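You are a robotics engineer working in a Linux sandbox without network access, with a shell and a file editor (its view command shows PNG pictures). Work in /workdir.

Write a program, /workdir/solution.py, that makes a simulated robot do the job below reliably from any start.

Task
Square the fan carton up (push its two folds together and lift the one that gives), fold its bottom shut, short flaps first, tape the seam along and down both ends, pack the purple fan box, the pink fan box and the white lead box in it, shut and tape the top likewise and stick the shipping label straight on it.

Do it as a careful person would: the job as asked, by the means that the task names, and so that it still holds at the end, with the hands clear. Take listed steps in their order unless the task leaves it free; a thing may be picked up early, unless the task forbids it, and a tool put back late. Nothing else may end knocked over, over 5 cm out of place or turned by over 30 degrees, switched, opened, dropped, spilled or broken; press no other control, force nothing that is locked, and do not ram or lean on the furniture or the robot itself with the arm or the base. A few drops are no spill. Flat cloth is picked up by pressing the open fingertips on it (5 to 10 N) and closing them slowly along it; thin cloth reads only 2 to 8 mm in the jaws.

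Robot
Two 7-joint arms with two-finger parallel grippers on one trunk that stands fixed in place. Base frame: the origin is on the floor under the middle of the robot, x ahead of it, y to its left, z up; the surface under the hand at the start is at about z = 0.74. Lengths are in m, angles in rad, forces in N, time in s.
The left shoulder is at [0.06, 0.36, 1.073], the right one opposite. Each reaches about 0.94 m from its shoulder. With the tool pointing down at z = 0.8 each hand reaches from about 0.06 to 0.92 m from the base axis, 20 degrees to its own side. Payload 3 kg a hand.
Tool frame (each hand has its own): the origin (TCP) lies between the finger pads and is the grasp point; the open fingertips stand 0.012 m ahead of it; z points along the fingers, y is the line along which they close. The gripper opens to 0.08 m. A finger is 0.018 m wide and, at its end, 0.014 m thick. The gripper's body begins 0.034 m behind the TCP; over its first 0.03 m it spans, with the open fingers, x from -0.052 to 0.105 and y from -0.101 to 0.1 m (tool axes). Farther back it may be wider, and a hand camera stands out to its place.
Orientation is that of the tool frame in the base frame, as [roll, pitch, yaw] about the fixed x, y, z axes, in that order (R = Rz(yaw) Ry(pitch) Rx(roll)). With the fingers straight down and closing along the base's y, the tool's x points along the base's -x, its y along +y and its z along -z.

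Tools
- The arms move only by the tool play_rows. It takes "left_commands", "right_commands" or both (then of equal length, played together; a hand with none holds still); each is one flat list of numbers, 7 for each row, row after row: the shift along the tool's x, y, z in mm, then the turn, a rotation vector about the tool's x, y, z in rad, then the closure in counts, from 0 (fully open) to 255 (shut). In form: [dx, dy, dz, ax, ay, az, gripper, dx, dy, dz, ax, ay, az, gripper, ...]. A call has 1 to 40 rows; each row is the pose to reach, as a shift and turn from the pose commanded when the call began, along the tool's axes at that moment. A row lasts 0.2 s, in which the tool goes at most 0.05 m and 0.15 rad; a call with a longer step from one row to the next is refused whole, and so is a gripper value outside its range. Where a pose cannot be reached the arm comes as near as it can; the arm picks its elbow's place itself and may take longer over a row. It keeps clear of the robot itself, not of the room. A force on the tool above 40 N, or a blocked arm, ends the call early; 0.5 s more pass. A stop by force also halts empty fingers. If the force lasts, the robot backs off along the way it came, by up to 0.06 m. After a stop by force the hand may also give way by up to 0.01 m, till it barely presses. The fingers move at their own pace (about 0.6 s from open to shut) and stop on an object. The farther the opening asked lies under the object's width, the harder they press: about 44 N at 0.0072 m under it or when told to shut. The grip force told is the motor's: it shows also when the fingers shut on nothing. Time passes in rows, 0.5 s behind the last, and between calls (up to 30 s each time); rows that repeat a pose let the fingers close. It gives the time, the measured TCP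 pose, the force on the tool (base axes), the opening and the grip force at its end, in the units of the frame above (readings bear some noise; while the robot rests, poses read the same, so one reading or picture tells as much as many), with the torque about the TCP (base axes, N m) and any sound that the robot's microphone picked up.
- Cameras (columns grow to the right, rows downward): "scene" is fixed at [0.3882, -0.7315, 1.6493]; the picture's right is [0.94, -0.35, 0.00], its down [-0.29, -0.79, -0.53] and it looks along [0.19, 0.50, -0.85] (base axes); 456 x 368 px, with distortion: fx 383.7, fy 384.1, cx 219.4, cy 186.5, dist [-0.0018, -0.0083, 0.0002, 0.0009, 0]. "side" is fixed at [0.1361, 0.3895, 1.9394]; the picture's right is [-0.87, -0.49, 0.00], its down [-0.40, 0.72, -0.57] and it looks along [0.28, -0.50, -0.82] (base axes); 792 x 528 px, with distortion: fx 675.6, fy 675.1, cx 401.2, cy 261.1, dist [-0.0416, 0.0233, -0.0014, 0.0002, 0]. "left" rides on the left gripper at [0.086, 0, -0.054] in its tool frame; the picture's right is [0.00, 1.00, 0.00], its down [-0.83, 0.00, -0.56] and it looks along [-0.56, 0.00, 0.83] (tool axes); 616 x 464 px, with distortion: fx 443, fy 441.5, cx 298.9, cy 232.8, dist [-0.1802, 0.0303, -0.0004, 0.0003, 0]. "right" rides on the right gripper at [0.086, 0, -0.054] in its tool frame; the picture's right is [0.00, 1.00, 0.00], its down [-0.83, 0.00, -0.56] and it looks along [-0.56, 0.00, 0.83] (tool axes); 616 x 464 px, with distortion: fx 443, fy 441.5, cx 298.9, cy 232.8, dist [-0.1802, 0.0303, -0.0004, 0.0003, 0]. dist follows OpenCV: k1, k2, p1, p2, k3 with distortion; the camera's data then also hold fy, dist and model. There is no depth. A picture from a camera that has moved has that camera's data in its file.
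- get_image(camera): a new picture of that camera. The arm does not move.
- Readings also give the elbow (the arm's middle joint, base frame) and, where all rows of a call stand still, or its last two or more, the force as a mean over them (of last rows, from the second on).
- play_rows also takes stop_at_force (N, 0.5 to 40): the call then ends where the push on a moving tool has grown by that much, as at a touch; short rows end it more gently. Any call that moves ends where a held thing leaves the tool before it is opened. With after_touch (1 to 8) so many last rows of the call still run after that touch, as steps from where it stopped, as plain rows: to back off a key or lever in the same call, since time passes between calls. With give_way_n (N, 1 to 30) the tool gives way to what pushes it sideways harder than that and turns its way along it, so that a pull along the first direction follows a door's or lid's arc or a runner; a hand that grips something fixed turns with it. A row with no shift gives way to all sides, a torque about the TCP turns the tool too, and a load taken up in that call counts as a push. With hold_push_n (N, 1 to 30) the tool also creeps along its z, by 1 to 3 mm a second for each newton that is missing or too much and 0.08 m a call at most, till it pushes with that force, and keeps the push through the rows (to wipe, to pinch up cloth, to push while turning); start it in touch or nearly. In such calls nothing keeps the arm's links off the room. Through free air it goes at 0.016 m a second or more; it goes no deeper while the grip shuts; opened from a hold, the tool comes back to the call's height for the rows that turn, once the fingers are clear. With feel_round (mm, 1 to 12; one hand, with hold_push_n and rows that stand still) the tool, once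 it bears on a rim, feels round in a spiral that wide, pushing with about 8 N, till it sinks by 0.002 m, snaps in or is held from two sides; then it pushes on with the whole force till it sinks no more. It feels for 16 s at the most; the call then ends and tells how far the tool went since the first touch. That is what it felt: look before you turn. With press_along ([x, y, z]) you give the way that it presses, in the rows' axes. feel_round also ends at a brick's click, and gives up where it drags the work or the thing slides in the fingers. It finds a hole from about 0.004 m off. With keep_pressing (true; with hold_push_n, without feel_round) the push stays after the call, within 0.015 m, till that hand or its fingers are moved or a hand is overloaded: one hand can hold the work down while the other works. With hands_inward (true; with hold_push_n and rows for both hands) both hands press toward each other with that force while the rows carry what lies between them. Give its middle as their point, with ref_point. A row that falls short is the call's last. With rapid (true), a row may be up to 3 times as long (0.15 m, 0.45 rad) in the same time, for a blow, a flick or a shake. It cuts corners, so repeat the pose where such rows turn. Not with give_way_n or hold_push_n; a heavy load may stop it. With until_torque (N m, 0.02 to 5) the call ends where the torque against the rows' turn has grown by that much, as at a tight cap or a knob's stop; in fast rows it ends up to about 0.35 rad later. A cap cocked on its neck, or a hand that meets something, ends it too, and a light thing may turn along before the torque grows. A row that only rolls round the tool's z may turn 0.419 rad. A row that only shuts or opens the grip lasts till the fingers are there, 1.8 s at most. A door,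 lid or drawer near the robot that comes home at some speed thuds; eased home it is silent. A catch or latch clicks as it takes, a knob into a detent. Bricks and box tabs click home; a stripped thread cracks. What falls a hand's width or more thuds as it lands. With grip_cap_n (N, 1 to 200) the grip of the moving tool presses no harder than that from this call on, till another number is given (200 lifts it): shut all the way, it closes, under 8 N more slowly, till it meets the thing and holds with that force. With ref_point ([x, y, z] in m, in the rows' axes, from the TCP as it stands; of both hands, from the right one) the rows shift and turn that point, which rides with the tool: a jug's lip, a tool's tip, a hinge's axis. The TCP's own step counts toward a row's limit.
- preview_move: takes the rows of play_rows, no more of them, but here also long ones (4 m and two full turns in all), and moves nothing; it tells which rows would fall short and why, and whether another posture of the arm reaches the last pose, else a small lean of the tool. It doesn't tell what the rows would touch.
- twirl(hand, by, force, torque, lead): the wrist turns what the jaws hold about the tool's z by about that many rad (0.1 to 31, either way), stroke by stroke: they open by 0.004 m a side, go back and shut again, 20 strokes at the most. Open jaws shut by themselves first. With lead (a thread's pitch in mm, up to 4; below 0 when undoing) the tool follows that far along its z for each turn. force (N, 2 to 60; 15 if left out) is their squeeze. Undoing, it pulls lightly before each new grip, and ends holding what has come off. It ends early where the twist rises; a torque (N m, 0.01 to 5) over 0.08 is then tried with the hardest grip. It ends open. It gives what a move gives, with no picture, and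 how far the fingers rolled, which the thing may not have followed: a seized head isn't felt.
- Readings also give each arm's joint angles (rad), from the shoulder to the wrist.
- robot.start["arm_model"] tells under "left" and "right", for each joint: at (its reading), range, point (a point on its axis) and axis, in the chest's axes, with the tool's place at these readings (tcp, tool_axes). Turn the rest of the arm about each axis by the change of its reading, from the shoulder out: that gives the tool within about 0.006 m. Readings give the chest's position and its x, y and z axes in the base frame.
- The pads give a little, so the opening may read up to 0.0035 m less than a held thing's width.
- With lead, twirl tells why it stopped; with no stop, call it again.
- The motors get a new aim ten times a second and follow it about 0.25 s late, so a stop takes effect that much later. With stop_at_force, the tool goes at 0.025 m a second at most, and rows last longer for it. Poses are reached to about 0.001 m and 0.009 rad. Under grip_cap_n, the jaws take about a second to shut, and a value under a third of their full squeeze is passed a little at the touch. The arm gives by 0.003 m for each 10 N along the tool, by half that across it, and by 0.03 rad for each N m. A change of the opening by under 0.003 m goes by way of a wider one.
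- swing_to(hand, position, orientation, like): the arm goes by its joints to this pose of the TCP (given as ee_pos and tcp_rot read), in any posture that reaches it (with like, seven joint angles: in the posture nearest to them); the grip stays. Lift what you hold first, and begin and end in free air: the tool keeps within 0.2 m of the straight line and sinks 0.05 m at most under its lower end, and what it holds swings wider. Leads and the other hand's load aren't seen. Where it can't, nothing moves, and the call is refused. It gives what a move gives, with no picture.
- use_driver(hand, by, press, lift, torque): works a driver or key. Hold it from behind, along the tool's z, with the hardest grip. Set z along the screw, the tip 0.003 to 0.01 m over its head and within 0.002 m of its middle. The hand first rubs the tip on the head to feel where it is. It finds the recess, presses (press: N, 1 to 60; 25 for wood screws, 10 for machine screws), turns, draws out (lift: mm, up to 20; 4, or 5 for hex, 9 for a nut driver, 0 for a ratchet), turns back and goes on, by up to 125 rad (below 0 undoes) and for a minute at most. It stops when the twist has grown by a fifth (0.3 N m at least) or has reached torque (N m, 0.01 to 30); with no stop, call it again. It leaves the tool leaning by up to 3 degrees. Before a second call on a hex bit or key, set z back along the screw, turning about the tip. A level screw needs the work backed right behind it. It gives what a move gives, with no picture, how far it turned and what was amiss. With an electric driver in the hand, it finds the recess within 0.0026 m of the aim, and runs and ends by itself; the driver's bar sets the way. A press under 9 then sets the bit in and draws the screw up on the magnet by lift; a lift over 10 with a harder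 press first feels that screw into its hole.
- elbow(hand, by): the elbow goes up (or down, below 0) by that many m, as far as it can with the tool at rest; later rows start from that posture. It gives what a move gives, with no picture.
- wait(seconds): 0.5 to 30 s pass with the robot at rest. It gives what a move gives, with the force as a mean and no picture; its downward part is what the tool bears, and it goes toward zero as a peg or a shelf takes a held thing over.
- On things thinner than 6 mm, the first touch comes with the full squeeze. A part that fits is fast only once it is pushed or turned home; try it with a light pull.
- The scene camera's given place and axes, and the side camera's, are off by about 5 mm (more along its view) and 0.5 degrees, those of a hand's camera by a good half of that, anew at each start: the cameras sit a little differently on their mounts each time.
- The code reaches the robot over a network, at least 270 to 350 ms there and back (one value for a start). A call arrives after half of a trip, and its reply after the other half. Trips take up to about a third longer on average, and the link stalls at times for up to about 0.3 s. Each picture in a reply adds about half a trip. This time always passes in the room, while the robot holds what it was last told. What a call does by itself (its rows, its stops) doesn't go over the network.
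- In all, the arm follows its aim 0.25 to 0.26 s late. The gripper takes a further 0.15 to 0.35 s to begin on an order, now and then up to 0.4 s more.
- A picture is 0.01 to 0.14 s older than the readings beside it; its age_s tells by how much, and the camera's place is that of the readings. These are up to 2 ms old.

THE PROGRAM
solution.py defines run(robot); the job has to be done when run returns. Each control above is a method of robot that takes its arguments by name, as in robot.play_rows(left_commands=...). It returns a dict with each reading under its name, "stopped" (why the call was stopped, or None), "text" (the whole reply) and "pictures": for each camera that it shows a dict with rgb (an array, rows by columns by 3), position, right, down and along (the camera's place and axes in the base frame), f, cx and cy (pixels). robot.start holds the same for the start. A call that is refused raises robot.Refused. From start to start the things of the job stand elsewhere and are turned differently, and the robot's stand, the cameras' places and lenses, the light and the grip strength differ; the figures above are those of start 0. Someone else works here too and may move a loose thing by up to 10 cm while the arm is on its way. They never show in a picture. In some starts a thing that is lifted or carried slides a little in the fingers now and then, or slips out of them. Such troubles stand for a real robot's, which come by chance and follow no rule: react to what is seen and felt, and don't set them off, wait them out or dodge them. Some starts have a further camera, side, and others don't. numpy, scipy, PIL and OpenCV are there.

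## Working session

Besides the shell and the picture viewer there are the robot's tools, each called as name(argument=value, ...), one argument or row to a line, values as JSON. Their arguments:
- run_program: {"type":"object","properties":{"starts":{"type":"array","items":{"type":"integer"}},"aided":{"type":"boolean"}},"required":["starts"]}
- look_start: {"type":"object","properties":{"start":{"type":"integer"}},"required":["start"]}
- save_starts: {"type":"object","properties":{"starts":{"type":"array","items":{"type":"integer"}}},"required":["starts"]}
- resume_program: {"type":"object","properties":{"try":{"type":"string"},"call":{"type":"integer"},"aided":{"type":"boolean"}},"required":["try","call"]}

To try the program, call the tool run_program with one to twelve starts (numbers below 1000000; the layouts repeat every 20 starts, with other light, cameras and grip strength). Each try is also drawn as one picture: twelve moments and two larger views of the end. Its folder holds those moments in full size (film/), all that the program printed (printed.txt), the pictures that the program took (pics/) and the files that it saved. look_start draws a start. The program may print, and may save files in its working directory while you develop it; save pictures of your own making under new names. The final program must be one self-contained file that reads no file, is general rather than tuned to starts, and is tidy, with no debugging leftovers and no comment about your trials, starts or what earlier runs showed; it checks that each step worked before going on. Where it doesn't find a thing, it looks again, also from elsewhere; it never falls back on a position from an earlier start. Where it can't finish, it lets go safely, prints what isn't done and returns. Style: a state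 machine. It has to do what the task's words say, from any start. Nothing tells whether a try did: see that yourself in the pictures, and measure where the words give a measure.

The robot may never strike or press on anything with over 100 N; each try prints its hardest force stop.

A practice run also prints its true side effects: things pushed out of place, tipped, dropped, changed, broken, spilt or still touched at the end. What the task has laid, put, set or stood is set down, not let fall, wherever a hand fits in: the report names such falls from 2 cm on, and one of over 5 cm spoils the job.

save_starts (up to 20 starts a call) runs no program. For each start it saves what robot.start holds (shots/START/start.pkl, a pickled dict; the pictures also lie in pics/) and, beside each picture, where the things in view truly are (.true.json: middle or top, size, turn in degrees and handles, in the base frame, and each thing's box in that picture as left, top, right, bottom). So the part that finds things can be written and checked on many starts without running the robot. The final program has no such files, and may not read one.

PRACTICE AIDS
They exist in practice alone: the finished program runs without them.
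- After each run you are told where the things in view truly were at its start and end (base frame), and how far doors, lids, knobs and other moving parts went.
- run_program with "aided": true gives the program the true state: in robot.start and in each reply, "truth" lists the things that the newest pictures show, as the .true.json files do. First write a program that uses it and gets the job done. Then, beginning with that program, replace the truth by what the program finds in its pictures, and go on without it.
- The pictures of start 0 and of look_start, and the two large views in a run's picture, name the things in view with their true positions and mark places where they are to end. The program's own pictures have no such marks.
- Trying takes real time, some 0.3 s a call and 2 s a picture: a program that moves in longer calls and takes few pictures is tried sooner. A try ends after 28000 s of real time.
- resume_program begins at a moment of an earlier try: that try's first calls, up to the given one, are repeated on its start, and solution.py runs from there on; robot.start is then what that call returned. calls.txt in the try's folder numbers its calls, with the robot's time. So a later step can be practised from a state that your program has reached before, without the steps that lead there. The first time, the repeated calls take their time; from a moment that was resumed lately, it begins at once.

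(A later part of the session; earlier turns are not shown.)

```bash
cd /workdir && sed -n 330,640p job.py
```

```text
        anchor = turned(pose(hinge + Z * 0.076, axes(-Z, -c.side), (0, 0, TIP)), np.cross(Z, end), 14, hinge)
        poke = [poking(0, 0.02), *map(poking, (0, 15, 30, 45, 60, 75, 85, 92))]
        rake = [raking(hinge, end, angle, 0.074, leaning(end, np.interp(angle, [0, 60], [14, 0]), -c.side))
                for angle in (0, 15, 30, 45, 60, 75, 88, 98)]
        leant = turned(rake[-1], c.end, -32, c.point(0, 0.021 + FINGER_WIDTH / 2, 0))
        drawn_back = shifted(poke[-1], Z * 0.02 + end * 0.04)
        drawn_back = [drawn_back, shifted(drawn_back, Z * 0.12 - c.side * 0.05)]

        hands.opening.update(left=0, right=WIDE_OPEN)
        hands.prepare(left=[shifted(poke[0], Z * 0.08 - c.side * 0.06), *poke, *poke[-1:] * len(rake), *drawn_back],
                      right=[anchor @ pose(-Z * 0.05), *[anchor] * len(poke), *rake, leant])
        hands.move(right=anchor, speed=0.1)
        hands.grip(right=0)
        require(hands.holds('right', CARD), 'a short flap was missed')
        hands.move(left=poke[0])
        hands.move(left=poke, speed=0.05)
        hands.grip(right=WIDE_OPEN)
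        hands.move(right=rake, speed=0.07)
        hands.move(left=drawn_back, right=leant, speed=0.1)
        return self.fold_long

    def fold_long(self):
        """Fold the long flaps over the short ones; the left hand ends holding them all down."""
        hands, c = self.hands, self.carton

        def poking(angle, away=0):
            point, normal = flap_face(c.point(0.088, -HALF_WIDTH, LONG_HINGE), c.side, angle, 0.068)
            return fingertip_on(point + normal * away, normal, leaning(-c.side, 38, -c.side))

        poke = [shifted(poking(0, 0.02), Z * 0.09), poking(0, 0.02), *map(poking, range(0, 91, 15))]
        lean = np.interp(norm((c.middle - hands.arms['right'].shoulder)[:2]), [0.52, 0.66], [24, 6])
        hinge = c.point(-0.094, HALF_WIDTH, LONG_HINGE + FINGER_WIDTH / 2 * sin(lean))
        rake = [raking(hinge, -c.side, angle, np.interp(angle, [0, 45, 90], [0.075, 0.07, HALF_WIDTH - 0.04]), leaning(-c.end, lean, c.end))
                for angle in (0, 15, 30, 45, 60, 75, 85, 90)]
        rake[:0] = [shifted(rake[0], c.side * 0.052 + Z * up) for up in (0.05, 0)]
        beside, straddle, aside = self.holds()
        lifted = [shifted(poke[-1], Z * 0.03), shifted(straddle, Z * 0.03)]

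        hands.opening.update(left=0, right=WIDE_OPEN)
        hands.prepare(left=poke, later=[*lifted, straddle, aside, beside], clear_of=rake[-1:] + self.tape_path(END_LEANS[-1])[1:-1])
        hands.move(left=poke[1], speed=0.12)
        hands.move(left=poke[1:], speed=0.06)
        if hands.aim['right'][2, 3] < c.point(0, 0, FLAP)[2]:
            drawn_out = shifted(hands.aim['right'], Z * 0.022 + c.side * 0.018)
            hands.move(right=[drawn_out, shifted(drawn_out, Z * 0.113 + c.side * 0.012)], speed=0.1)
        hands.prepare(right=rake, clear_of=[*lifted, straddle])
        hands.move(right=rake[1], speed=0.15)
        hands.bear(15, 0.015, left=-Z)      # so that the carton does not slide away from the rake
        hands.move(right=rake[1:], speed=0.07)
        hands.shift(right=-Z * 0.002, speed=0.02)
        hands.move(left=lifted)
        hands.grip(left=WIDE_OPEN)
        hands.move(left=shifted(straddle, -Z * 0.002), speed=0.04, dwell=2)
        hands.shift(right=Z * 0.05 + c.side * 0.01, dwell=2)
        hands.bear(13, 0.012, left=-Z)
        hands.shift(right=Z * 0.05 + c.side * 0.12)
        self.carton = self.eyes.seam(c)
        self.holding_down = True
        return self.fetch_gun

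    def holds(self):
        """The left hand beside the carton; its open fingertips on both long flaps; on the left one, off the tape's way."""
        c = self.carton
        straddle, aside = (fingertip_on(c.point(along, across, LID), Z, leaning(side, lean, side), 0.054) for along, across, side, lean
                           in ((0.06, 0.007, heading(c.direction - 60), 30), (0.03, -0.07, -c.side, 22)))
        return shifted(aside, Z * 0.08 - c.side * 0.06), straddle, aside

    # ----- taping -----

    @staticmethod
    def gun_path(place):
        grip = lying(place) @ pose(ROLLER_FROM_ROLL) @ GUN_GRIP
        return {'right': [grip @ pose((0.03, 0, -0.26)), shifted(grip, Z * 0.07), grip]}

    def take_gun(self):
        hands = self.hands
        hands.opening['right'] = 0.056
        grip = self.close_in('gun', self.gun_path)['right'][-1]
        hands.move(right=grip, speed=0.06)
        hands.grip(right=0)
        require(hands.holds('right', HANDLE_WIDTH), 'the tape gun was missed')
        self.put_down, self.handle_widths = self.withdraw_gun, self.eyes.handle_widths()
        hands.shift(right=Z * 0.08, speed=0.06)
        hands.load('right', HANDLE_END, np.clip(self.eyes.edge - 0.23, 0, 0.18))   # it is turned over the table, not the floor

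    def put_gun(self, place):
        hands = self.hands
        _, above, grip = self.gun_path(place)['right']
        if norm(step_between(hands.aim['right'], above)[0]) > 0.1:
            hands.move(right=self.gun_aloft(), speed=0.15, spin=0.5)
            hands.prepare(right=[above, grip])
        hands.move(right=[above, shifted(grip, Z * 0.02)], speed=0.1)
        hands.touch(5, right=-Z * 0.03)
        hands.grip(right=0.052)
        self.put_down, self.eyes.places['gun'] = None, place
        hands.load('right')
        hands.shift(right=Z * 0.08)

    def withdraw_gun(self):
        """Take the gun off whatever it touches and put it back, if it is still in the hand."""
        hands = self.hands
        if hands.gap('right') > HANDLE_WIDTH / 2:
            hands.shift(right=np.clip(hands.force('right') * 0.003, -0.012, 0.012) * [1, 1, 0] + Z * 0.005, speed=0.04)
            hands.shift(right=Z * 0.1, speed=0.08)
            self.put_gun(self.eyes.gun_home)

    def fetch_gun(self):
        self.take_gun()
        return self.start_tape

    def gun_pose(self, along, up, lean):
        """The tool, when the roller is at this place on the seam and the handle leans back by `lean`."""
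        c = self.carton
        return pose(c.point(along, 0, LID + up), rotation(c.side, -lean) @ axes(c.side, -Z)) @ self.gun_grip

    def gun_aloft(self):
        """The tool at home, with the gun hanging down from it and the handle's end clear of the forearm."""
        side = heading(min(self.carton.direction, 195) + 90)
        return self.hands.at_home('right', rotation(side, -TOP_LEAN) @ axes(side, -Z) @ GUN_GRIP[:3, :3])

    def tape_path(self, end_lean):
        out = OUTER_LENGTH + ROLLER
        stages = ((-out - 0.010, 0.04, TOP_LEAN), (-out - 0.010, -TAPE_DOWN, FIRST_LEAN), (-out, 0, TOP_LEAN),
                  (-0.03, ROLLER, TOP_LEAN), (OUTER_LENGTH, ROLLER, -30), (out, -UNDER_EDGE, end_lean), (out, -TAPE_DOWN, end_lean),
                  (out + 0.02, -0.045, CUT_LEAN), (out + 0.025, -0.02, -30), (out + 0.03, 0.06, -10))
        return [self.gun_aloft(), *(self.gun_pose(*stage) for stage in stages), self.gun_aloft()]

    def feel_wall(self, along, up, lean):
        """Bring the roller from this place against an end wall. Tells where along the seam it then is."""
        hands = self.hands
        inward = -np.sign(along) * self.carton.end
        hands.move(right=self.gun_pose(along, up, lean), speed=0.06, spin=0.3, dwell=3)
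        lever = np.cross(self.carton.point(along, 0, LID + up) - hands.aim['right'][:3, 3], -inward)
        idle, stiffness = hands.torque('right'), GRIP_STIFFNESS / (lever @ lever)

        def push():
            """The torque tells a small push best; but there is none if the roller sticks."""
            return max((hands.torque('right') - idle) @ lever / (lever @ lever), -hands.force('right') @ inward - 2)

        gone = hands.bear(2, 0.028, push, stiffness, right=inward)
        return along - np.sign(along) * (gone - 2 / stiffness)

    def roll_on_wall(self, along, *stages):
        """Roll through these heights and leans, with the wrist twisted as if the wall were so much farther inward.

        The jaws give beyond some torque, which keeps the push even. Tells whether the roller ran through without jamming.
        """
        for up, lean, beyond in stages:
            tool = self.gun_pose(along - np.sign(along) * 0.002, up, lean)
            lever = np.cross(self.carton.point(along, 0, LID + up) - tool[:3, 3], -np.sign(along) * self.carton.end)
            self.hands.move(right=turned(tool, lever, np.degrees(beyond / norm(lever)), tool[:3, 3]), speed=0.025, spin=0.2, dwell=2)
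            if norm(self.hands.force('right') - Z * self.weight) > JAMMED:
                return False
        return True

    def rips(self):
        """How often the tape has been heard coming off the roll, once in every 3 cm, since it last snapped."""
        return ' '.join(self.hands.heard).split('snap')[-1].count('rip')

    def start_tape(self):
        """Stick the tape's end on the far wall and roll it up to the edge."""
        hands = self.hands
        self.gun_grip = GUN_GRIP
        self.end_lean = min(END_LEANS, key=lambda lean: hands.plan(right=self.tape_path(lean))['right'][2] + lean / 12)
        path = self.tape_path(self.end_lean)
        hands.go_home('right')
        hands.move(right=path[0], speed=0.1, spin=0.4)
        hands.prepare(right=path)
        hands.move(right=path[1], dwell=2)
        pivot = handle_pivot(self.handle_widths, self.eyes.handle_widths())
        require(-4 < pivot < 8, 'the tape gun has slid in the fingers')
        self.gun_grip = GUN_GRIP @ pose(turn=rotation(Y, -pivot * (pivot > 1.1)))
        if self.holding_down:
            hands.bear(13, 0.012, left=-Z)
        hands.move(right=self.tape_path(self.end_lean)[1:3], speed=0.08, dwell=3)
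        self.weight = hands.force('right')[2]
        for firmness in (1, 1.4, 1.8):
            hands.heard.clear()
            wall = self.feel_wall(-OUTER_LENGTH - ROLLER - 0.008, -TAPE_DOWN, FIRST_LEAN)
            self.roll_on_wall(wall, (-TAPE_DOWN, FIRST_LEAN, 0.007 * firmness), (-0.034, -10, 0.009 * firmness),
                              (-0.012, TOP_LEAN, 0.011 * firmness))
            if self.rips() > 1:
                break
            hands.move(right=self.gun_pose(wall - 0.012, -0.012, TOP_LEAN), speed=0.04)
        require(self.rips(), 'the tape did not take')
        c = self.carton
        self.carton = Carton(*c.point(wall + OUTER_LENGTH + ROLLER, 0, 0)[:2], c.direction, c.corner, c.rim)
        return self.run_tape

    def run_tape(self):
        """Roll the tape along the seam; half way, the left hand steps aside."""
        hands = self.hands

        def roll(depth, *stages):
            for along, lean in stages:
                hands.move(right=self.gun_pose(along, ROLLER - depth, lean), speed=0.04, spin=0.3, dwell=2)
                depth += hands.bear(8, 0.025, lambda: hands.force('right')[2] - self.weight, right=-Z)
            return depth

        hands.move(right=[self.gun_pose(-OUTER_LENGTH - ROLLER + 0.007, 0, TOP_LEAN),
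                          self.gun_pose(-OUTER_LENGTH - ROLLER + 0.010, 0.012, TOP_LEAN)], speed=0.03)
        sunk = roll(0, (-OUTER_LENGTH + 0.008, TOP_LEAN), (-0.07, TOP_LEAN), (-0.03, TOP_LEAN))
        require(self.rips() > 3, 'the tape did not follow the seam')
        if self.holding_down:
            aside = self.holds()[-1]
            hands.move(left=[shifted(hands.aim['left'], Z * 0.03), shifted(aside, Z * 0.03), shifted(aside, Z * 0.005)], dwell=2)
            hands.bear(14, 0.017, left=-Z)
        roll(sunk, (0.05, -18), (OUTER_LENGTH - 0.008, -28))
        return self.end_tape

    def end_tape(self):
        """Roll the tape down the near wall and cut it."""
        hands, lean = self.hands, self.end_lean
        off_wall = OUTER_LENGTH + ROLLER + 0.007
        hands.move(right=[self.gun_pose(OUTER_LENGTH + 0.014, 0.011, -38), self.gun_pose(off_wall, -0.003, lean)], speed=0.03, spin=0.3)
        hands.heard.clear()
        top, firmness = -UNDER_EDGE, 1
        for _ in range(3):
            wall = self.feel_wall(off_wall, top, lean)
            stages = np.linspace((top, lean, 0.006 * firmness), (-TAPE_DOWN, lean, 0.01 * firmness), 6)
            if not self.roll_on_wall(wall, *stages):
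                top -= 0.007
            elif hands.heard.count('rip') > 1 or firmness > 1.5:
                break
            else:
                firmness += 0.4
            hands.shift(right=self.carton.end * 0.02, speed=0.04)
        self.roll_on_wall(wall, (-TAPE_DOWN, CUT_LEAN, 0.004))
        hands.move(right=self.tape_path(lean)[-4:-1], speed=0.06, spin=0.4)
        require('snap' in hands.heard, 'the tape was not cut')
        if self.holding_down:
            hands.move(left=[shifted(hands.aim['left'], Z * 0.04), self.holds()[0]])
            self.holding_down = False
        hands.park('left')
        return self.return_gun

    def return_gun(self):
        self.put_gun(self.eyes.gun_home)
        return self.check_tape

    def recover_gun(self):
        """Find the gun wherever it has got to, and lay it in its place again."""
        attitude = self.eyes.gun_attitude()
        if attitude != 'upright':
            {'on edge': self.topple_gun, 'overturned': self.flip_gun}[attitude]()
            return self.recover_gun
        if not self.holding_down and not alike(self.eyes.places['gun'], self.eyes.gun_home, 0.03, 15):
            self.take_gun()
            self.put_gun(self.eyes.gun_home)
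        return self.check_tape

    def topple_gun(self):
        """Tip the gun off its edge, by the top of its roll."""
        place = self.eyes.places['handle']
        turn = axes(-Z, heading(place[2] + 90))
        stroke = [pose(placed((HANDLE_TO_ROLL, aside, up), lying(place)), turn, (0, 0, TIP))
                  for aside, up in ((-0.09, 0.16), (-0.09, 0.092), (0.025, 0.1), (0.025, 0.18))]
        self.hands.opening['right'] = 0
        self.hands.prepare(right=stroke)
        require(not self.hands.move(right=stroke[1], speed=0.025, stop_at_force=6), 'no room beside the tape gun')
        self.hands.move(right=stroke[2:], speed=0.06)

    def flip_gun(self):
        """Raise the gun by the end of its handle till it hangs in the fingers, turn it round, and lay it down again."""
        hands, back = self.hands, heading(225)
        end = np.array([self.eyes.edge + 0.07, self.eyes.gun_home[1] - 0.10, TABLE + 0.045])

        def lifting(place):
            behind = -heading(place[2])
            nose, tail = placed([(GUN_NOSE, 0, 0), (GUN_TAIL + 0.017, 0, 0.02)] + X * HANDLE_TO_ROLL, lying(place))
            pinch, slanted = (pose(nose + rotation(np.cross(behind, Z), angle) @ (tail - nose), leaning(behind, lean, behind))
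                              for angle, lean in ((0, -15), (45, 0)))
            return {'right': [shifted(pinch, Z * 0.27), shifted(pinch, Z * 0.1), pinch, slanted, shifted(slanted, Z * 0.11)]}

        def laying(top):
            """Down an arc that is wider than the gun is long, so that its nose trails on the table and cannot jam."""
            return [pose(end - back * 0.33 * (1 - cos(angle)) + Z * (top - end[2]) * sin(angle), leaning(back, min(25, angle / 2), -back))
                    for angle in range(90, -1, -10)]

        hands.opening['right'] = 0.056
        pinch, *lift = self.close_in('handle', lifting)['right'][2:]
        require(not hands.move(right=pinch, speed=0.025, stop_at_force=8), 'no room over the tape gun')
        hands.grip(right=0, squeeze=14)
        require(hands.holds('right', HANDLE_WIDTH), 'the tape gun was missed')
        self.eyes.places['gun'] = self.eyes.gun_home
        hands.move(right=lift, speed=0.08)
        hands.prepare(right=laying(TABLE + 0.335))
        hands.touch(3, right=back * 0.02 - Z * 0.06)
        hands.move(right=laying(hands.aim['right'][2, 3])[1:], speed=0.06)
        hands.touch(4, right=-Z * 0.025)
        hands.grip(right=0.052)
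        hands.shift(right=Z * 0.1)

    def check_tape(self):
        if self.holding_down:
            return self.fetch_gun
        self.find_carton(self.carton, SHUT)
        if not self.eyes.taped(self.carton):
            return self.fetch_gun
        self.to_do.pop(0)
        return self.turn_over if self.to_pack else self.face_feeder

    # ----- turning over -----

    def carry_clamped(self, goal, holds):
        """Clamp the shut carton, take it through these holds (middle, direction, roll, pitch) and set it down at the goal."""
        hands = self.hands
        approach = [clamping(*holds[0], up, 0.015) for up in (0.13, 0)]
        carried = [clamping(*hold, 0, -0.004) for hold in holds[:-1]] + [clamping(*holds[-1], 0.008, -0.004)]
        released = [clamping(*holds[-1], up, gap) for up, gap in ((0, 0.012), (0.03, 0.03), (0.16, 0.05))]
```

```bash
cd /workdir && sed -n 640,900p job.py; cat mk.sh; cat dev.py
```

```text
        hands.opening.update(left=WIDE_OPEN, right=WIDE_OPEN)
        hands.prepare(**together(approach, carried, released))
        hands.move(**together(approach), speed=0.12)
        hands.move(*carried[0], speed=0.025, dwell=2)
        across = heading(holds[0][1] + 90)
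        require((hands.force('right') - hands.force('left')) @ across > 6, 'the carton is not clamped')
        self.put_down = self.lower_carton
        hands.move(**together(carried), speed=0.07, spin=0.45)
        hands.touch(3, left=-Z * 0.016, right=-Z * 0.016)
        self.put_down, self.carton = None, goal
        hands.move(**together(released), speed=0.08)

    def line_up(self):
        """Take the shut carton, as it stands, to a free place in line with the table; over the boxes, if it is empty."""
        c, lift = self.carton, 0.09 if self.to_pack else 0
        goal = Carton(*self.packing_place().place, c.rim)
        way = [(c, 0), *((c.towards(goal, share), lift) for share in np.linspace(0, 1, 7)), (goal, 0)]
        self.carry_clamped(goal, [(on.point(0, 0, up - CLAMP_HEIGHT), on.direction, 0, 80) for on, up in way])
        self.find_carton(goal, SHUT)

    def turn_over(self):
        if self.carton.direction > ASKEW:
            self.line_up()
        c, goal = self.carton, self.packing_place()
        start, end = c.point(0, 0, CLAMP_HEIGHT - WALL), goal.point(0, 0, -CLAMP_HEIGHT)
        aloft = np.array([*end[:2], TABLE + 0.225])
        lifted = [(start + (aloft - start) * [s, s, 1], c.direction + (goal.direction - c.direction) * s, 0, 45 * (1 - s * s))
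                  for s in np.linspace(0, 1, 11)]
        rolled = [(aloft, goal.direction, roll, 0) for roll in np.linspace(0, -180, 13)[1:]]
        lowered = [(aloft + (end - aloft) * s, goal.direction, -180, 31 * min(1, 2 * s)) for s in np.linspace(0, 1, 7)[1:]]
        self.carry_clamped(goal, [(start, c.direction, 0, 45), *lifted, *rolled, *lowered])
        return self.check_turned

    def check_turned(self):
        upright = self.carton.rim == RIM_UPRIGHT
        self.find_carton(self.carton, OPEN if upright else SHUT)
        return self.pack if upright else self.turn_over

    # ----- packing -----

    def packing(self, name, place, flip, camera):
        """The stages of putting a box in the carton, across it, with the camera to the left (-1) or right (1).

        The hand only fits in the middle. From there a fan box is shoved towards its end: by rolling the open hand,
        then with shut fingers behind it, and at last by opening them.
        """
        c, towards = self.carton, BOX_END[name]
        length, width, height = BOXES[name]
        grip = height - (0.022 if towards else 0.011)
        hold = (min(0.02, length / 5), 0, TIP)
        floor, tallest = CARD / 2 - WALL, BOXES['pink'][2]
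        pick = pose(lying(place)[:3, 3] + Z * grip, axes(-Z, heading(place[2] + flip)), hold)

        def carried(along, up):
            return pose(c.point(along * towards, 0, up), axes(-Z, camera * c.side), hold)

        def inside(along, up, roll, pad=0):
            """The fingertips, or the pad this far behind their middle, over the boxes' tops; the wrist rolled back."""
            turn = rotation(np.cross(c.end, Z), towards * roll) @ leaning(-camera * c.side, 10, camera * c.side)
            behind = -towards * np.sign(turn[:, 1] @ c.end) * pad
            return pose(c.point(along * towards, 0, floor + tallest + up), turn, (0, behind, TIP))

        over, rest = carried(0, FLAP + 0.025 + grip), floor + max(grip, tallest - 0.043)
        stages = dict(reach=[pick @ pose((0.07, 0, -0.25)), shifted(pick, Z * 0.055)],
                      pick=[pick],
                      carry=[shifted(pick, Z * (over[2, 3] - pick[2, 3])), over],
                      lower=[carried(0, rest + 0.02)])
        if towards:
            pad = width / 2 + 0.005
            stages.update(shove=[inside(-pad, -0.016, 0, pad), inside(0.011, -0.013, 19, pad), inside(0.007, 0.012, 17, pad),
                                 inside(0, 0.014, 0)],
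                          behind=[inside(-0.019, 0.008, -10)],
                          push=[inside(-0.019, -0.016, -10), inside(0.011, -0.016, 0)],
                          leave=[inside(0, -0.010, 0), carried(0, floor + tallest + 0.03), over])
        else:
            stages.update(leave=[over])
        return stages

    def pack(self):
        hands, name = self.hands, self.to_pack[0]
        width = BOXES[name][1]

        def put_back():
            if hands.gap(hand) > width / 2:
                high, above = stages['carry'][hand][0], stages['reach'][hand][-1]
                hands.move(**{hand: [shifted(hands.aim[hand], Z * (high - hands.aim[hand])[2, 3]), high, above]}, speed=0.1)
                hands.touch(3, **{hand: -Z * 0.06})

        def path_of(place, flip, camera):
            require(self.packers(self.carton, name) or not packers, 'the %s box is no longer within easy reach' % name)
            return chain(self.packing(name, place, flip, camera))

        if not self.packers(self.carton, name):
            self.carry_carton(self.packing_place())
        packers = self.packers(self.carton, name)
        ways = product(packers or HANDS, (0, 180), (-1, 1))
        hand, flip, camera = min(ways, key=lambda way: hands.strain(way[0], path_of(self.eyes.places[name], *way[1:])))
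        hands.park(other(hand))
        hands.opening[hand] = width + 0.02
        self.close_in(name, lambda place: {hand: path_of(place, flip, camera)})
        stages = {key: {hand: stage} for key, stage in self.packing(name, self.eyes.places[name], flip, camera).items()}
        hands.move(**stages['pick'], speed=0.025, stop_at_force=8)
        hands.grip(**{hand: 0}, squeeze=BOX_SQUEEZE)
        require(hands.holds(hand, width), 'the %s box was missed' % name)
        self.put_down = put_back
        hands.move(**stages['carry'], speed=0.15)
        require(not hands.move(**stages['lower'], speed=0.025, stop_at_force=8), 'the %s box does not go in' % name)
        hands.touch(3, **{hand: -Z * (0.028 if BOX_END[name] else 0.022)})
        self.put_down = None
        hands.grip(**{hand: width + 0.01})
        if BOX_END[name]:
            hands.move(**stages['shove'], speed=0.03, spin=0.3)
            hands.grip(**{hand: 0})
            hands.move(**stages['behind'], speed=0.04, dwell=2)
            require(not hands.touch(4, **{hand: -Z * 0.024}), 'the %s box was not shoved aside' % name)
            hands.move(**stages['push'], speed=0.03, spin=0.3)
            hands.grip(**{hand: 0.04})
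            hands.grip(**{hand: 0.072})
            hands.grip(**{hand: 0.03})
        hands.move(**stages['leave'], speed=0.1)
        return self.check_box

    def check_box(self):
        name = self.to_pack[0]
        self.find_carton(self.carton)
        if self.eyes.inside(self.carton, name, BOX_END[name]):
            self.to_pack.pop(0)
            self.to_do.pop(0)
        return self.pack if self.to_pack else self.square

    # ----- labelling -----

    def face_feeder(self):
        """Move the carton where it is out of the way to the label, and where both hands have room at its near end."""
        if self.carton.direction > ASKEW or self.carton.room(self.label_way()) < 0.02:
            self.line_up()
        return self.label

    def label_way(self):
        return rim_points([LABEL_WAY], self.eyes.places['label'])

    def labelling(self, place, skew):
        """The stages in which the left hand peels the label off by its free end and lays it on a long flap, far end first."""
        c, free_end = self.carton, heading(place[2])

        def pinching(point, behind, pitch):
            """The fingertips on this point of a label that slopes down ahead, at an angle of `skew` to its length."""
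            in_line = axes(-behind * cos(pitch) - Z * sin(pitch), np.cross(behind, Z))
            return pose(point, in_line @ rotation(Y, skew), (0, 0, TIP))

        def laying(angle, pitch, up=0):
            return pinching(c.point(-0.049 + 0.096 * cos(angle), -LABEL_OFFSET, LID + 0.096 * sin(angle) + up), c.end, pitch)

        pinch = pinching(lying(place)[:3, 3] + free_end * (LABEL_LENGTH / 2 - 0.015) + Z * (FEEDER_HEIGHT + 0.003), free_end, 36)
        laid = laying(19, 46)
        return dict(reach=[shifted(pinch @ pose(-Z * 0.10), Z * 0.13), shifted(pinch, free_end * 0.04 + Z * 0.05)],
                    pinch=[shifted(pinch, free_end * 0.035), pinch],
                    peel=[shifted(pinch, Z * 0.105 - free_end * 0.037), shifted(pinch, Z * 0.17 - free_end * 0.02)],
                    carry=[laying(49, 36, 0.07), laying(49, 36, 0.01)],
                    lay=[laying(49, 36, 0.002), laying(40, 38), laying(30, 42), laid],
                    leave=[shifted(laid, c.end * 0.045), shifted(laid, c.end * 0.045 + Z * 0.04 - c.side * 0.04),
                           shifted(laid, Z * 0.08 - c.side * 0.15)])

    def dabs(self):
        """The right hand on its way to the label, and then over each spot at which it presses that down."""
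        c = self.carton
        away = unit(c.side * 1.4 - c.end)
        spots = [fingertip_on(c.point(along, -LABEL_OFFSET, LID + 0.008), Z, leaning(away, 26, away))
                 for along in np.linspace(-0.044, 0.046, 6)]
        return [shifted(spots[0], c.side * 0.12 + Z * 0.06), *spots]

    def dab(self, above):
        self.hands.move(right=above, speed=0.08)
        require(self.hands.touch(6, right=-Z * 0.018), 'the lid was not felt')
        self.hands.bear(12, 0.008, right=-Z)

    def label(self):
        """Lay the label on the carton; the right hand pins its far end while the left one comes off the glue."""
        hands, eyes, dabs = self.hands, self.eyes, self.dabs()
        hands.opening.update(left=0.032, right=0)
        skew = min((0, 15, 30), key=lambda skew: hands.strain('left', chain(self.labelling(eyes.places['label'], skew))) + skew / 100)
        hands.park('right')
        self.close_in('label', lambda place: {'left': chain(self.labelling(place, skew))}, clear_of=dabs[1:])
        stages = self.labelling(eyes.places['label'], skew)
        hands.move(left=stages['pinch'], speed=0.05)
        hands.grip(left=0.010)
        hands.shift(left=Z * 0.010, speed=0.04)
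        hands.grip(left=0)
        hands.move(left=stages['peel'], speed=0.04)
        hands.go_home('right')
        hands.move(left=stages['carry'], speed=0.12)
        hands.move(left=stages['lay'], speed=0.03)
        hands.prepare(right=dabs)
        self.dab(dabs[1])
        hands.grip(left=0.024)
        hands.move(left=stages['leave'], speed=0.04)
        hands.go_home('left')
        hands.move(right=[dabs[1], dabs[0]], speed=0.08)
        return self.press_label

    def press_label(self):
        hands, dabs = self.hands, self.dabs()
        hands.opening['right'] = 0
        hands.prepare(right=dabs)
        for above in dabs[1:]:
            self.dab(above)
            hands.move(right=above, speed=0.04)
        hands.shift(right=Z * 0.08)
        return self.check_label

    def check_label(self):
        self.find_carton(self.carton, SHUT)
        askew = self.eyes.label_on(self.carton, -LABEL_OFFSET)
        if askew is None:
            return self.face_feeder
        self.to_do = ['straighten the label'] if abs(askew) > 8 else []
        return None

    # ----- after a failure -----

    def let_go(self):
        """Set down what is carried, and take the hands up and away; but not one that keeps the flaps shut."""
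        hands = self.hands
        free = ['right'] if self.holding_down else HANDS
        hands.settle(*free)
        if self.put_down:
            self.put_down()
        self.put_down = None
        hands.load('right')
        hands.grip(**{hand: min(hands.gap(hand) + 0.016, WIDE_OPEN) for hand in free})
        hands.retreat(*free)


def attempt(action):
    """What the action returns, and whether it ran to its end."""
    try:
        return action(), True
    except Exception as trouble:
        print('  %s failed: %s' % (action.__name__, trouble))
        return None, False


def run(robot):
    job = Job(robot)
    state, entered = job.survey, Counter()
    while state and entered[state, job.to_do[0]] < TRIES:
        print(state.__name__)
        entered[state, job.to_do[0]] += 1
        following, worked = attempt(state)
        if not worked and any(attempt(job.let_go)[1] for _ in range(TRIES)):
            following = getattr(job, AFTER_FAILURE.get(state.__name__, state.__name__))
        state = following
    if job.to_do:
        job.holding_down = False
        attempt(job.let_go)
    print('Not done: %s.' % '; '.join(job.to_do) if job.to_do else 'All done.')
#!/bin/bash
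cd /workdir
{ cat ${SRC:-core.py things.py sight.py eyes.py job.py}; if [ -n "$1" ]; then echo "REPLAY=('$(basename $(ls -d runs/$1*))',$2)"; else echo "REPLAY=None"; fi; echo "LENIENT=${LENIENT:-0}"; echo "FORCED='${FORCED}'"; echo "EXPERIMENT='${EXP}'"; [ -n "$EXP" ] && cat $EXP; cat dev.py; } > solution.py
python3 -m py_compile solution.py

_run=run
def run(robot):
    import pickle, builtins, sys, linecache, traceback
    np.set_printoptions(precision=4, suppress=True, linewidth=160)
    class Proxy:
        def __init__(s):
            s.Refused=robot.Refused; s.old=[]; s.f=open('log.pkl','wb'); s.n=0; s.truth={}
            if REPLAY:
                with open('/workdir/runs/%s/log.pkl'%REPLAY[0],'rb') as f:
                    for i in range(REPLAY[1]+1): s.old.append(pickle.load(f))
                s.start=pickle.loads(s.old[0][2])
            else:
                s.start=robot.start
                if 'arm_model' not in s.start: s.start=dict(s.start,arm_model=pickle.load(open('/workdir/shots/6/start.pkl','rb'))['arm_model'])
            s.keep('start',{},s.start)
        def keep(s,name,kw,r):
            f=sys._getframe(2); where=[]
            while f:
                if type(f.f_locals.get('self')).__name__ not in('Hands','Arm') and f.f_code.co_name not in('run','<module>','attempt','att','wrapped','g') and f.f_globals is globals(): where.append((f.f_code.co_name,f.f_lineno))
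                f=f.f_back
            if isinstance(r,dict):
                for t in r.get('truth',[]): s.truth[t['name']]=t
            pickle.dump((name,dict(kw,where=where),pickle.dumps(r)),s.f); s.f.flush()
        def __getattr__(s,name):
            def call(**kw):
                s.n+=1
                if s.n<len(s.old):
                    nm,k,r=s.old[s.n]; r=pickle.loads(r)
                    if nm!=name: raise SystemExit('replay diverged at %d: %s was %s'%(s.n,name,nm))
                    for a in kw:
                        if a.endswith('commands') and (a not in k or len(k[a])!=len(kw[a]) or np.abs(np.array(k[a])-kw[a]).max()>0.05): _print('replay differs at',s.n)
                else:
                    try: r=getattr(robot,name)(**kw)
                    except robot.Refused as e: r=str(e)
                s.keep(name,kw,r)
                if isinstance(r,str): raise robot.Refused(r)
                return r
            return call
    _print=builtins.print
    px=Proxy()
    def quiet(*a,**k):
        if px.n>=len(px.old): _print('#%d'%px.n,*a,**k)
    globals()['print']=quiet
    _find=Shape.find; notes=open('finds.pkl','wb')
    def find(s,pictures,guess,*a,**k):
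        r=_find(s,pictures,guess,*a,**k); f=sys._getframe(1)
        pickle.dump((px.n,f.f_code.co_name,f.f_locals.get('name','carton'),np.array(guess),r,dict(px.truth)),notes); notes.flush()
        return r
    Shape.find=find
    if LENIENT:
        def lenient(ok,why):
            if not ok: print('WARN',why)
        globals()['require']=lenient
    def watch(name,forced):
        f=getattr(Eyes,name)
        def g(*a):
            r=f(*a); print('  ',name,r)
            return forced if name in FORCED else r
        setattr(Eyes,name,g)
    watch('gun_attitude',0); watch('taped',True); watch('inside',True); watch('label_on',0)
    _hp=handle_pivot
    def hp(*a): r=_hp(*a); print('   pivot %.1f'%r); return r
    globals()['handle_pivot']=hp
    _att=attempt
    def att(action):
        def wrapped():
            try: return action()
            except Exception as e:
                if not isinstance(e,(Trouble,robot.Refused)): print(traceback.format_exc()[-600:])
                raise
        wrapped.__name__=action.__name__
        return _att(wrapped)
    globals()['attempt']=att
    def quiet(*a,**k):
        if len(a)==1 and hasattr(Job,str(a[0])): open('states.txt','a').write('%d %s\n'%(px.n,a[0]))
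        else: _print('#%d'%px.n,*a,**k)
    globals()['print']=quiet
    if EXPERIMENT: return experiment(px)
    try: _run(px)
    except (Trouble,robot.Refused) as e:
        print('ABORT',e)
        try: px.get_image(camera='side')
        except robot.Refused: pass
```

```bash
cd /workdir && ls -d runs/060* | head -20; d=$(ls -d runs/060*405*); sed -n '/^pack/,$p' $d/printed.txt | head -40; grep -n -i "left the\|leaves\|slip\|force" $d/calls.txt | head; head -5 $d/calls.txt | cut -c1-300; cat t_side.py; cat edit59.py | head -12; cat exp_drop.py
```

```text
runs/060_start400
runs/060_start401
runs/060_start402
runs/060_start403
runs/060_start404
runs/060_start405
runs/060_start408
runs/060_start412
runs/060_start413
runs/060_start415
runs/060_start417
runs/060_start418
pack
  pack failed: a move was cut short: stopped in row 15 (left hand): the held thing left the tool; the commanded pose is now the measured one
check_box
pack
  pack failed: cannot get to: purple
check_box
pack
  pack failed: the purple box was missed
check_box
pack
  pack failed: cannot get to: purple
check_box
pack
  pack failed: the purple box was missed
  let_go failed: a move was cut short: stopped in row 1 (left hand): the force on the tool passed its limit at 40 N (the readings are from after the stop); the commanded pose is now the measured one
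check_box
pack
  pack failed: cannot get to: purple
check_box
pack
  pack failed: not found: purple
check_box
pack
  pack failed: cannot get to: purple
check_box
Not done: pack the purple box; pack the pink box; pack the white box; shut and tape the top; stick the label on.
1 1.9 s play_rows
2 3.7 s swing_to
3 5.3 s swing_to
4 8.2 s play_rows
5 8.6 s get_image
import sys,glob,json,warnings; warnings.simplefilter('ignore')
for f in ('core.py','things.py','sight.py'): exec(open('/workdir/'+f).read())
np.set_printoptions(precision=4,suppress=True)
def load(f):
    d=json.load(open(f[:-3]+'json')); d['rgb']=cv2.imread(f)[...,::-1].copy(); return d
def P(run,n):
    d=glob.glob('/workdir/runs/%s*'%run)[0]; f=glob.glob(d+'/pics/%03d_*.png'%n)[0]; h='left' if 'left' in f else 'right'
    return Picture(load(f),Mount(),table_tone(load(sorted(glob.glob(d+'/pics/*_%s.png'%h))[1])['rgb']),.074)
def test(run,name,guess,ns,foot=0):
    l,w,h=BOXES[name]
    for n in ns:
        p=P(run,n); o=''
        for size in ((l,w,h+foot,foot),(l,h,w+foot,foot)):
            S=Shape.rigid(name,block(*size)); pl,s=S.find([p],guess,.13,40); o+=' | %s %.2f'%(pl,s)+' un %.2f'%S.fit([p],guess,(0.012, 0.008, 0.005))[1]
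        print(run,n,'z%.2f'%p.eye[2],o)
if __name__=='__main__':
    test('060_start405','purple',(.385,.088,180),[268,270])
    test('060_start405','purple',(.426,.15,175),[291,296,300,304,308,317,321,394,396,413,416])
def sub(f,a,b):
    s=open(f).read(); assert s.count(a)==1,(f,a,s.count(a)); open(f,'w').write(s.replace(a,b))
if __name__=='__main__':
    sub('job.py',"""        top, firmness = -0.012, 1
        for _ in range(5):""","""        top, firmness = -UNDER_EDGE, 1
        for _ in range(3):""")
    sub('job.py',"""(-TAPE_DOWN, lean, 0.01 * firmness), 7)""","""(-TAPE_DOWN, lean, 0.01 * firmness), 6)""")
    sub('job.py',"""            elif self.rips() > 1 or firmness > 1.5:""","""            elif hands.heard.count('rip') > 1 or firmness > 1.5:""")
    sub('job.py',"""TAPE_DOWN = 0.051               # how far the tape goes down each end
""","""TAPE_DOWN = 0.051               # how far the tape goes down each end
UNDER_EDGE = 0.019              # where the roller meets the last wall; any higher, it catches on the wall's top
""")
def experiment(robot):
    job=Job(robot); hands=job.hands; job.survey(); job.carton=job.station(RIM_UPRIGHT); hands.park('left')
    def overturn():
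        g=job.eyes.places['gun']; job.eyes.places['handle']=np.array([*placed((-.125,-.027,0),lying(g))[:2],g[2]]); job.flip_gun()
    for make in (overturn,overturn):
        r,ok=attempt(make)
        if not ok: attempt(job.let_go)
        for _ in range(5):
            r,ok=attempt(job.recover_gun); t=robot.truth.get('red tape gun',{}); print('>',t.get('centre'),t.get('yaw'),t.get('tilt'))
            if not ok: attempt(job.let_go)
            if r==job.check_tape: break
        else: break
```

```bash
cd /workdir && cat fake.py | cut -c1-220; cat slips.py
```

```text
"""offline kinematic check:  python3 fake.py [layouts]"""
import pickle,sys,json,os,warnings; warnings.simplefilter('ignore')
for f in ('core.py','things.py','sight.py','eyes.py','job.py','layouts.py'): exec(open('/workdir/'+f).read())
np.set_printoptions(precision=2,suppress=True,linewidth=170)
def off_segment(point, start, end):
    """Distance of a point from each of many line segments."""
    run = end - start
    share = np.clip(((point - start) * run).sum(-1) / (run * run).sum(-1), 0, 1)
    return norm(start + share[..., None] * run - point, axis=-1)


def boxpts(x,y,z,n=(2,5,3)): return np.array([[a,b,c] for a in np.linspace(*x,n[0]) for b in np.linspace(*y,n[1]) for c in np.linspace(*z,n[2])])/1000
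HANDP=np.vstack([boxpts((-20,20),(-102,102),(-35,-100),(2,9,3)),boxpts((-52,-28),(-15,15),(-44,-85),(2,2,2)),np.array([[x,y,z] for x,z in((93,-48),(110,-70),(93,-84),(76,-62),(55,-80)) for y in(-13,13)])/1000])
GUNP=np.array([[-107+55*cos(a),60+55*sin(a),z] for a in range(0,360,30) for z in(-27,27)]+[[13*cos(a),13*sin(a),z] for a in range(0,360,90) for z in(-27,27)]+[[-297,33,0],[-240,33,0]])/1000
def spheres(arm,q,gap,gun):
    p,R,P,A=arm.chain(q[None]); p,R,P,A=p[0],R[0],P[0],A[0]
    f=np.array([[x,s*(gap/2+t),z] for x in(-.009,.009) for s in(-1,1) for t,z in((.014,.012),(.026,-.025))])
    H=np.vstack([HANDP,f]+([(inv(GUN_GRIP)@np.c_[GUNP,np.ones(len(GUNP))].T).T[:,:3]] if gun else []))@R.T+p
    d=A[4]*np.sign(A[4]@(P[3]-P[4]))
    m=np.sign(-P[0][1]); y=A[5]*m
    S=[(P[0]+A[1]*s,.072) for s in(-.07,.07)]+[(P[0]-Z*s,.065) for s in(.1,.2)]+[(P[0]+(P[2]-P[0])*s,.06) for s in(.5,.75,1)]+[(P[3]+A[3]*s,.058) for s in(-.055,.055)]
    S+=[(P[4]+d*s+y*o,r) for s,o,r in((.38,0,.06),(.3,0,.06),(.23,0,.06),(.19,.04,.045),(.14,.07,.035),(.07,.085,.035),(0,.08,.042))]+[(P[4],.053)]
    S+=[(p-R[:,2]*s,r) for s,r in((.14,.046),(.2,.05),(.245,.045))]+[(p+R@[.045,.045,-.128],.03)]
    L=[x for x,_ in S]; r=[x for _,x in S]
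    return np.vstack([L,H]),np.r_[r,np.zeros(len(H))],len(L)
NM='sh sh col col up up up el el f38 f30 f23 f19 f14 f7 f0 wr l7 l7 l7 knob h'.split()
def boxdist(P,c,yaw,size):
    d=np.abs((P-c)@axes(Z,heading(yaw)))-np.array(size)/2
    return norm(np.maximum(d,0),axis=1)+np.minimum(d.max(1),0)
class Fake:
    class Refused(Exception): pass
    def __init__(s,n):
        s.start=pickle.load(open('/workdir/shots/%d/start.pkl'%n,'rb')); s.T=T=layout(n); s.arms={h:Arm(s.start,h) for h in HANDS}
        s.q={h:np.array(s.start[h+'_joint angles']) for h in HANDS}; s.gap={h:.08 for h in HANDS}; s.cmd={h:s.fk(h) for h in HANDS}
        s.obs={k:(np.array(t['centre']),t['yaw'],t['size']) for k,t in T.items() if isinstance(t,dict) and 'size' in t and 'centre' in t and k not in('fan carton','leaflet','shipping label') and t['size'][2]<0.2}
        e=T['edge']; s.obs['table']=(np.array([e+.4,0,.715]),0,(.8,2,.05)); s.obs['wall']=(np.array([.5,T['red tape gun']['centre'][1]-.20-.5,1]),0,(3,1,3))
        s.obs['leaflet']=None
        s.gun=False; s.reset(); s.time=0; s.job=None; s.skip=set()
    def reset(s): s.w={}
    def note(s,k,v,what):
        if v<s.w.get(k,(9,))[0]:
            f=sys._getframe(1)
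            while f and not isinstance(f.f_locals.get('self'),(Job,Eyes)): f=f.f_back
            s.w[k]=(v,what+('@%s%d'%(f.f_code.co_name[:3],f.f_lineno) if f else ''))
    def fk(s,h): p,R,_,_=s.arms[h].chain(s.q[h][None]); return pose(p[0],R[0])
    def check(s,hands,tag=''):
        S={h:spheres(s.arms[h],s.q[h],s.gap[h],s.gun and h=='right') for h in HANDS}
        for h in hands:
            a=s.arms[h]; m=np.minimum(s.q[h]-a.low,a.high-s.q[h]); s.note(h[0]+'J',m.min(),'j%d'%(m.argmin()+1)+tag)
            P,r,nl=S[h]; P,r,nl=P[4:],r[4:],nl-4
            for k,o in s.obs.items():
                if k in s.skip or (k=='red tape gun' and s.gun): continue
                d=(off_segment(P*[1,0,1],np.array([s.T['leaf'],0,.74]),np.array([s.T['leaf']+.097,0,1.005])) if o is None else boxdist(P,*o))-r
                if k=='red tape gun':
                    Q=(P-o[0])@axes(Z,heading(o[1]))-[.035,.009,0]
                    d=np.minimum(np.maximum(norm(Q[:,:2],axis=1)-.055,Q[:,2]-.027),np.minimum(boxdist(Q,np.array([-.125,-.027,0]),0,(.131,.022,.03)),boxdist(Q,np.array([.06,-.052,0]),0,(.12,.044,.056))))-r
                if k=='table': d=d[:nl+len(HANDP)]
                i=d.argmin(); s.note(h[0]+'C',d[i],k.split()[0]+(':link%d'%i if i<nl else ':h%d'%(i-nl))+tag)
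            c=getattr(s.job,'carton',None)
            if c is not None:
                top=c.rim+(FLAP if getattr(s,'open',True) else .01); n=len(P) if tag or getattr(s,'transit',0) else nl-4
                d=boxdist(P[:n],c.middle+Z*top/2,c.direction,(.247,.207,top))-r[:n]; s.note(h[0]+'C',d.min(),'carton:%d'%d.argmin()+tag)
        if s.gun:
            a=s.arms['right']; _,_,P,A=a.chain(s.q['right'][None]); tip=(s.fk('right')@[.115,0,0,1])[:3]
            s.note('rC',min(off_segment(tip,a.shoulder,a.shoulder-Z*.33),off_segment(tip,a.shoulder,P[0,2]),off_segment(tip,a.shoulder-.085*A[0,1],a.shoulder+.085*A[0,1]))-.085,'handle'+tag)
            B=a.balls(P,A)[0][8:13]; s.note('rC',(norm(B[:,:3]-tip,axis=1)-B[:,3]).min()-.015,'handle/fore'+tag)
        nl=S['left'][2]
        for h,o in (HANDS,HANDS[::-1]):
            P,r,_=S[h]; d=norm(P[:,None]-S[o][0][:nl],axis=2)-r[:,None]-S[o][1][:nl]; i,j=np.unravel_index(d.argmin(),d.shape); s.note('AA',d.min(),'%s:%s/%s'%(h[0],NM[min(i,21)],NM[j])+tag)
            T=s.fk(o); Q=(P-T[:3,3])@T[:3,:3]
            for nm,c,z in (('body',(0,0,-.0675),(.04,.204,.065)),('back',(-.04,0,-.065),(.024,.03,.041)),('cam',(.093,0,-.066),(.034,.026,.036)),('fing',(0,0,-.012),(.018,s.gap[o]+.04,.047))):
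                d=boxdist(Q,np.array(c),0,z)-r; s.note('HH',d.min(),'%s%d/%s'%(h[0],d.argmin(),nm)+tag)
    def reply(s,stopped=None,text=''):
        r={'stopped':stopped,'text':text,'t':s.time}
        for h in HANDS:
            T=s.cmd[h]; r.update({h+'_ee_pos':T[:3,3],h+'_tcp_rot':Rotation.from_matrix(T[:3,:3]).as_euler('xyz'),h+'_force':[0,0,0],h+'_moment':[0,0,0],h+'_finger_gap':s.gap[h],h+'_joint angles':s.q[h]})
        return r
    def play_rows(s,stop_at_force=None,**kw):
        rows={h:np.reshape(kw[h+'_commands'],(-1,7)) for h in HANDS if h+'_commands' in kw}; base=dict(s.cmd); n=len(next(iter(rows.values())))
        if stop_at_force: n=(n+1)//2
        for k in range(n):
            for h,R in rows.items():
                s.cmd[h]=base[h]@pose(R[k,:3]/1000,Rotation.from_rotvec(R[k,3:6]).as_matrix()); s.gap[h]=.08*(1-R[k,6]/255)
                q,e,_,_=s.arms[h].solve(s.q[h][None],s.cmd[h],4); s.q[h]=q[0]; s.note(h[0]+'E',-e[0],str(s.cmd[h][:3,3]))
            if k%2==0 or k==n-1: s.check(rows)
        s.time+=n*.2+.9
        if os.environ.get('Q') in rows: print('        q',s.q[os.environ['Q']],s.cmd[os.environ['Q']][:3,3])
        return s.reply(*(('touch','as much as was asked') if stop_at_force else ()))
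    def wait(s,seconds): s.time+=seconds; return s.reply()
    def swing_to(s,hand,position,orientation,like):
        q0=s.q[hand]; s.cmd[hand]=pose(position,Rotation.from_euler('xyz',orientation).as_matrix())
        for t in np.linspace(0,1,9): s.q[hand]=q0+(np.array(like)-q0)*t; s.check([hand],'~')
        if os.environ.get('V'): print('      swing',hand,np.array(like))
        s.time+=4; return s.reply()
    def report(s):
        o=[]
        for k,lim in(('lE',-.002),('rE',-.002),('lJ',.08),('rJ',.08),('lC',.008),('rC',.008),('AA',.022),('HH',.01),('CC',.01)):
            if k in s.w and s.w[k][0]<lim: o.append('%s %.3f %s'%(k,*s.w[k]))
        s.reset(); return '; '.join(o)
def layout(n):
    T=things(n); x=json.load(open('/workdir/extra.json')).get(str(n),{}) if os.path.exists('/workdir/extra.json') else {}
    for k,v in x.items(): T.setdefault(k,v)
    if 'fan carton' not in T: T['fan carton']=dict(centre=[.55,-.25,.742],yaw=-90)
    c=np.array(T['fan carton']['centre']); u=heading(T['fan carton']['yaw'])
    if 'red tape gun' not in T: T['red tape gun']=dict(centre=list(c+u*.43+Z*.027),yaw=0,size=[.31,.128,.058])
    if 'label feeder' not in T: L=T['shipping label']; T['label feeder']=dict(centre=list(np.array(L['centre'])+.026*heading(L['yaw']+90)-Z*.038),yaw=L['yaw'],size=[.12,.118,.075])
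    if 'edge' not in T: T['edge']=T['red scrap tray']['centre'][0]-.29 if 'red scrap tray' in T else T['leaflet']['centre'][0]-.527 if 'leaflet' in T else T['label feeder']['centre'][0]-.34
    T['leaf']=T['leaflet']['centre'][0]-.097 if 'leaflet' in T else T['edge']+.42
    return T
exec(open('/workdir/fakejob.py').read())
import sys,glob,os,pickle,numpy as np
from trace import load
for run in sys.argv[1:]:
  for d in sorted(glob.glob('runs/%s_*'%run)):
    if not os.path.exists(d+'/log.pkl'): continue
    if 'left the tool' not in open(d+'/printed.txt').read(): continue
    f=open(d+'/log.pkl','rb'); L=[]
    while True:
        try: n,kw,r=pickle.load(f)
        except EOFError: break
        r=pickle.loads(r)
        if isinstance(r,dict): r.pop('pictures',None)
        L.append((n,kw,r))
    for i,(n,kw,r) in enumerate(L):
        if isinstance(r,dict) and 'left the tool' in (r.get('stopped') or ''):
            h='left' if 'left hand' in r['stopped'] else 'right'; w=[x[0] for x in kw['where']]
            nm='red tape gun' if any('gun' in x or 'tape' in x for x in w) else None; land=''
            for _,_,q in L[i:i+14]:
                for t in (q.get('truth',[]) if isinstance(q,dict) else []):
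                    if t['name']==nm: land='%s yaw %d tilt %d'%(t['centre'],t['yaw'],t['tilt'])
            print(d[5:],i,'/'.join(w),r['stopped'][11:17],'from',np.round(L[i-1][2].get(h+'_ee_pos',[0]),2),'at',np.round(r[h+'_ee_pos'],2),land)
```

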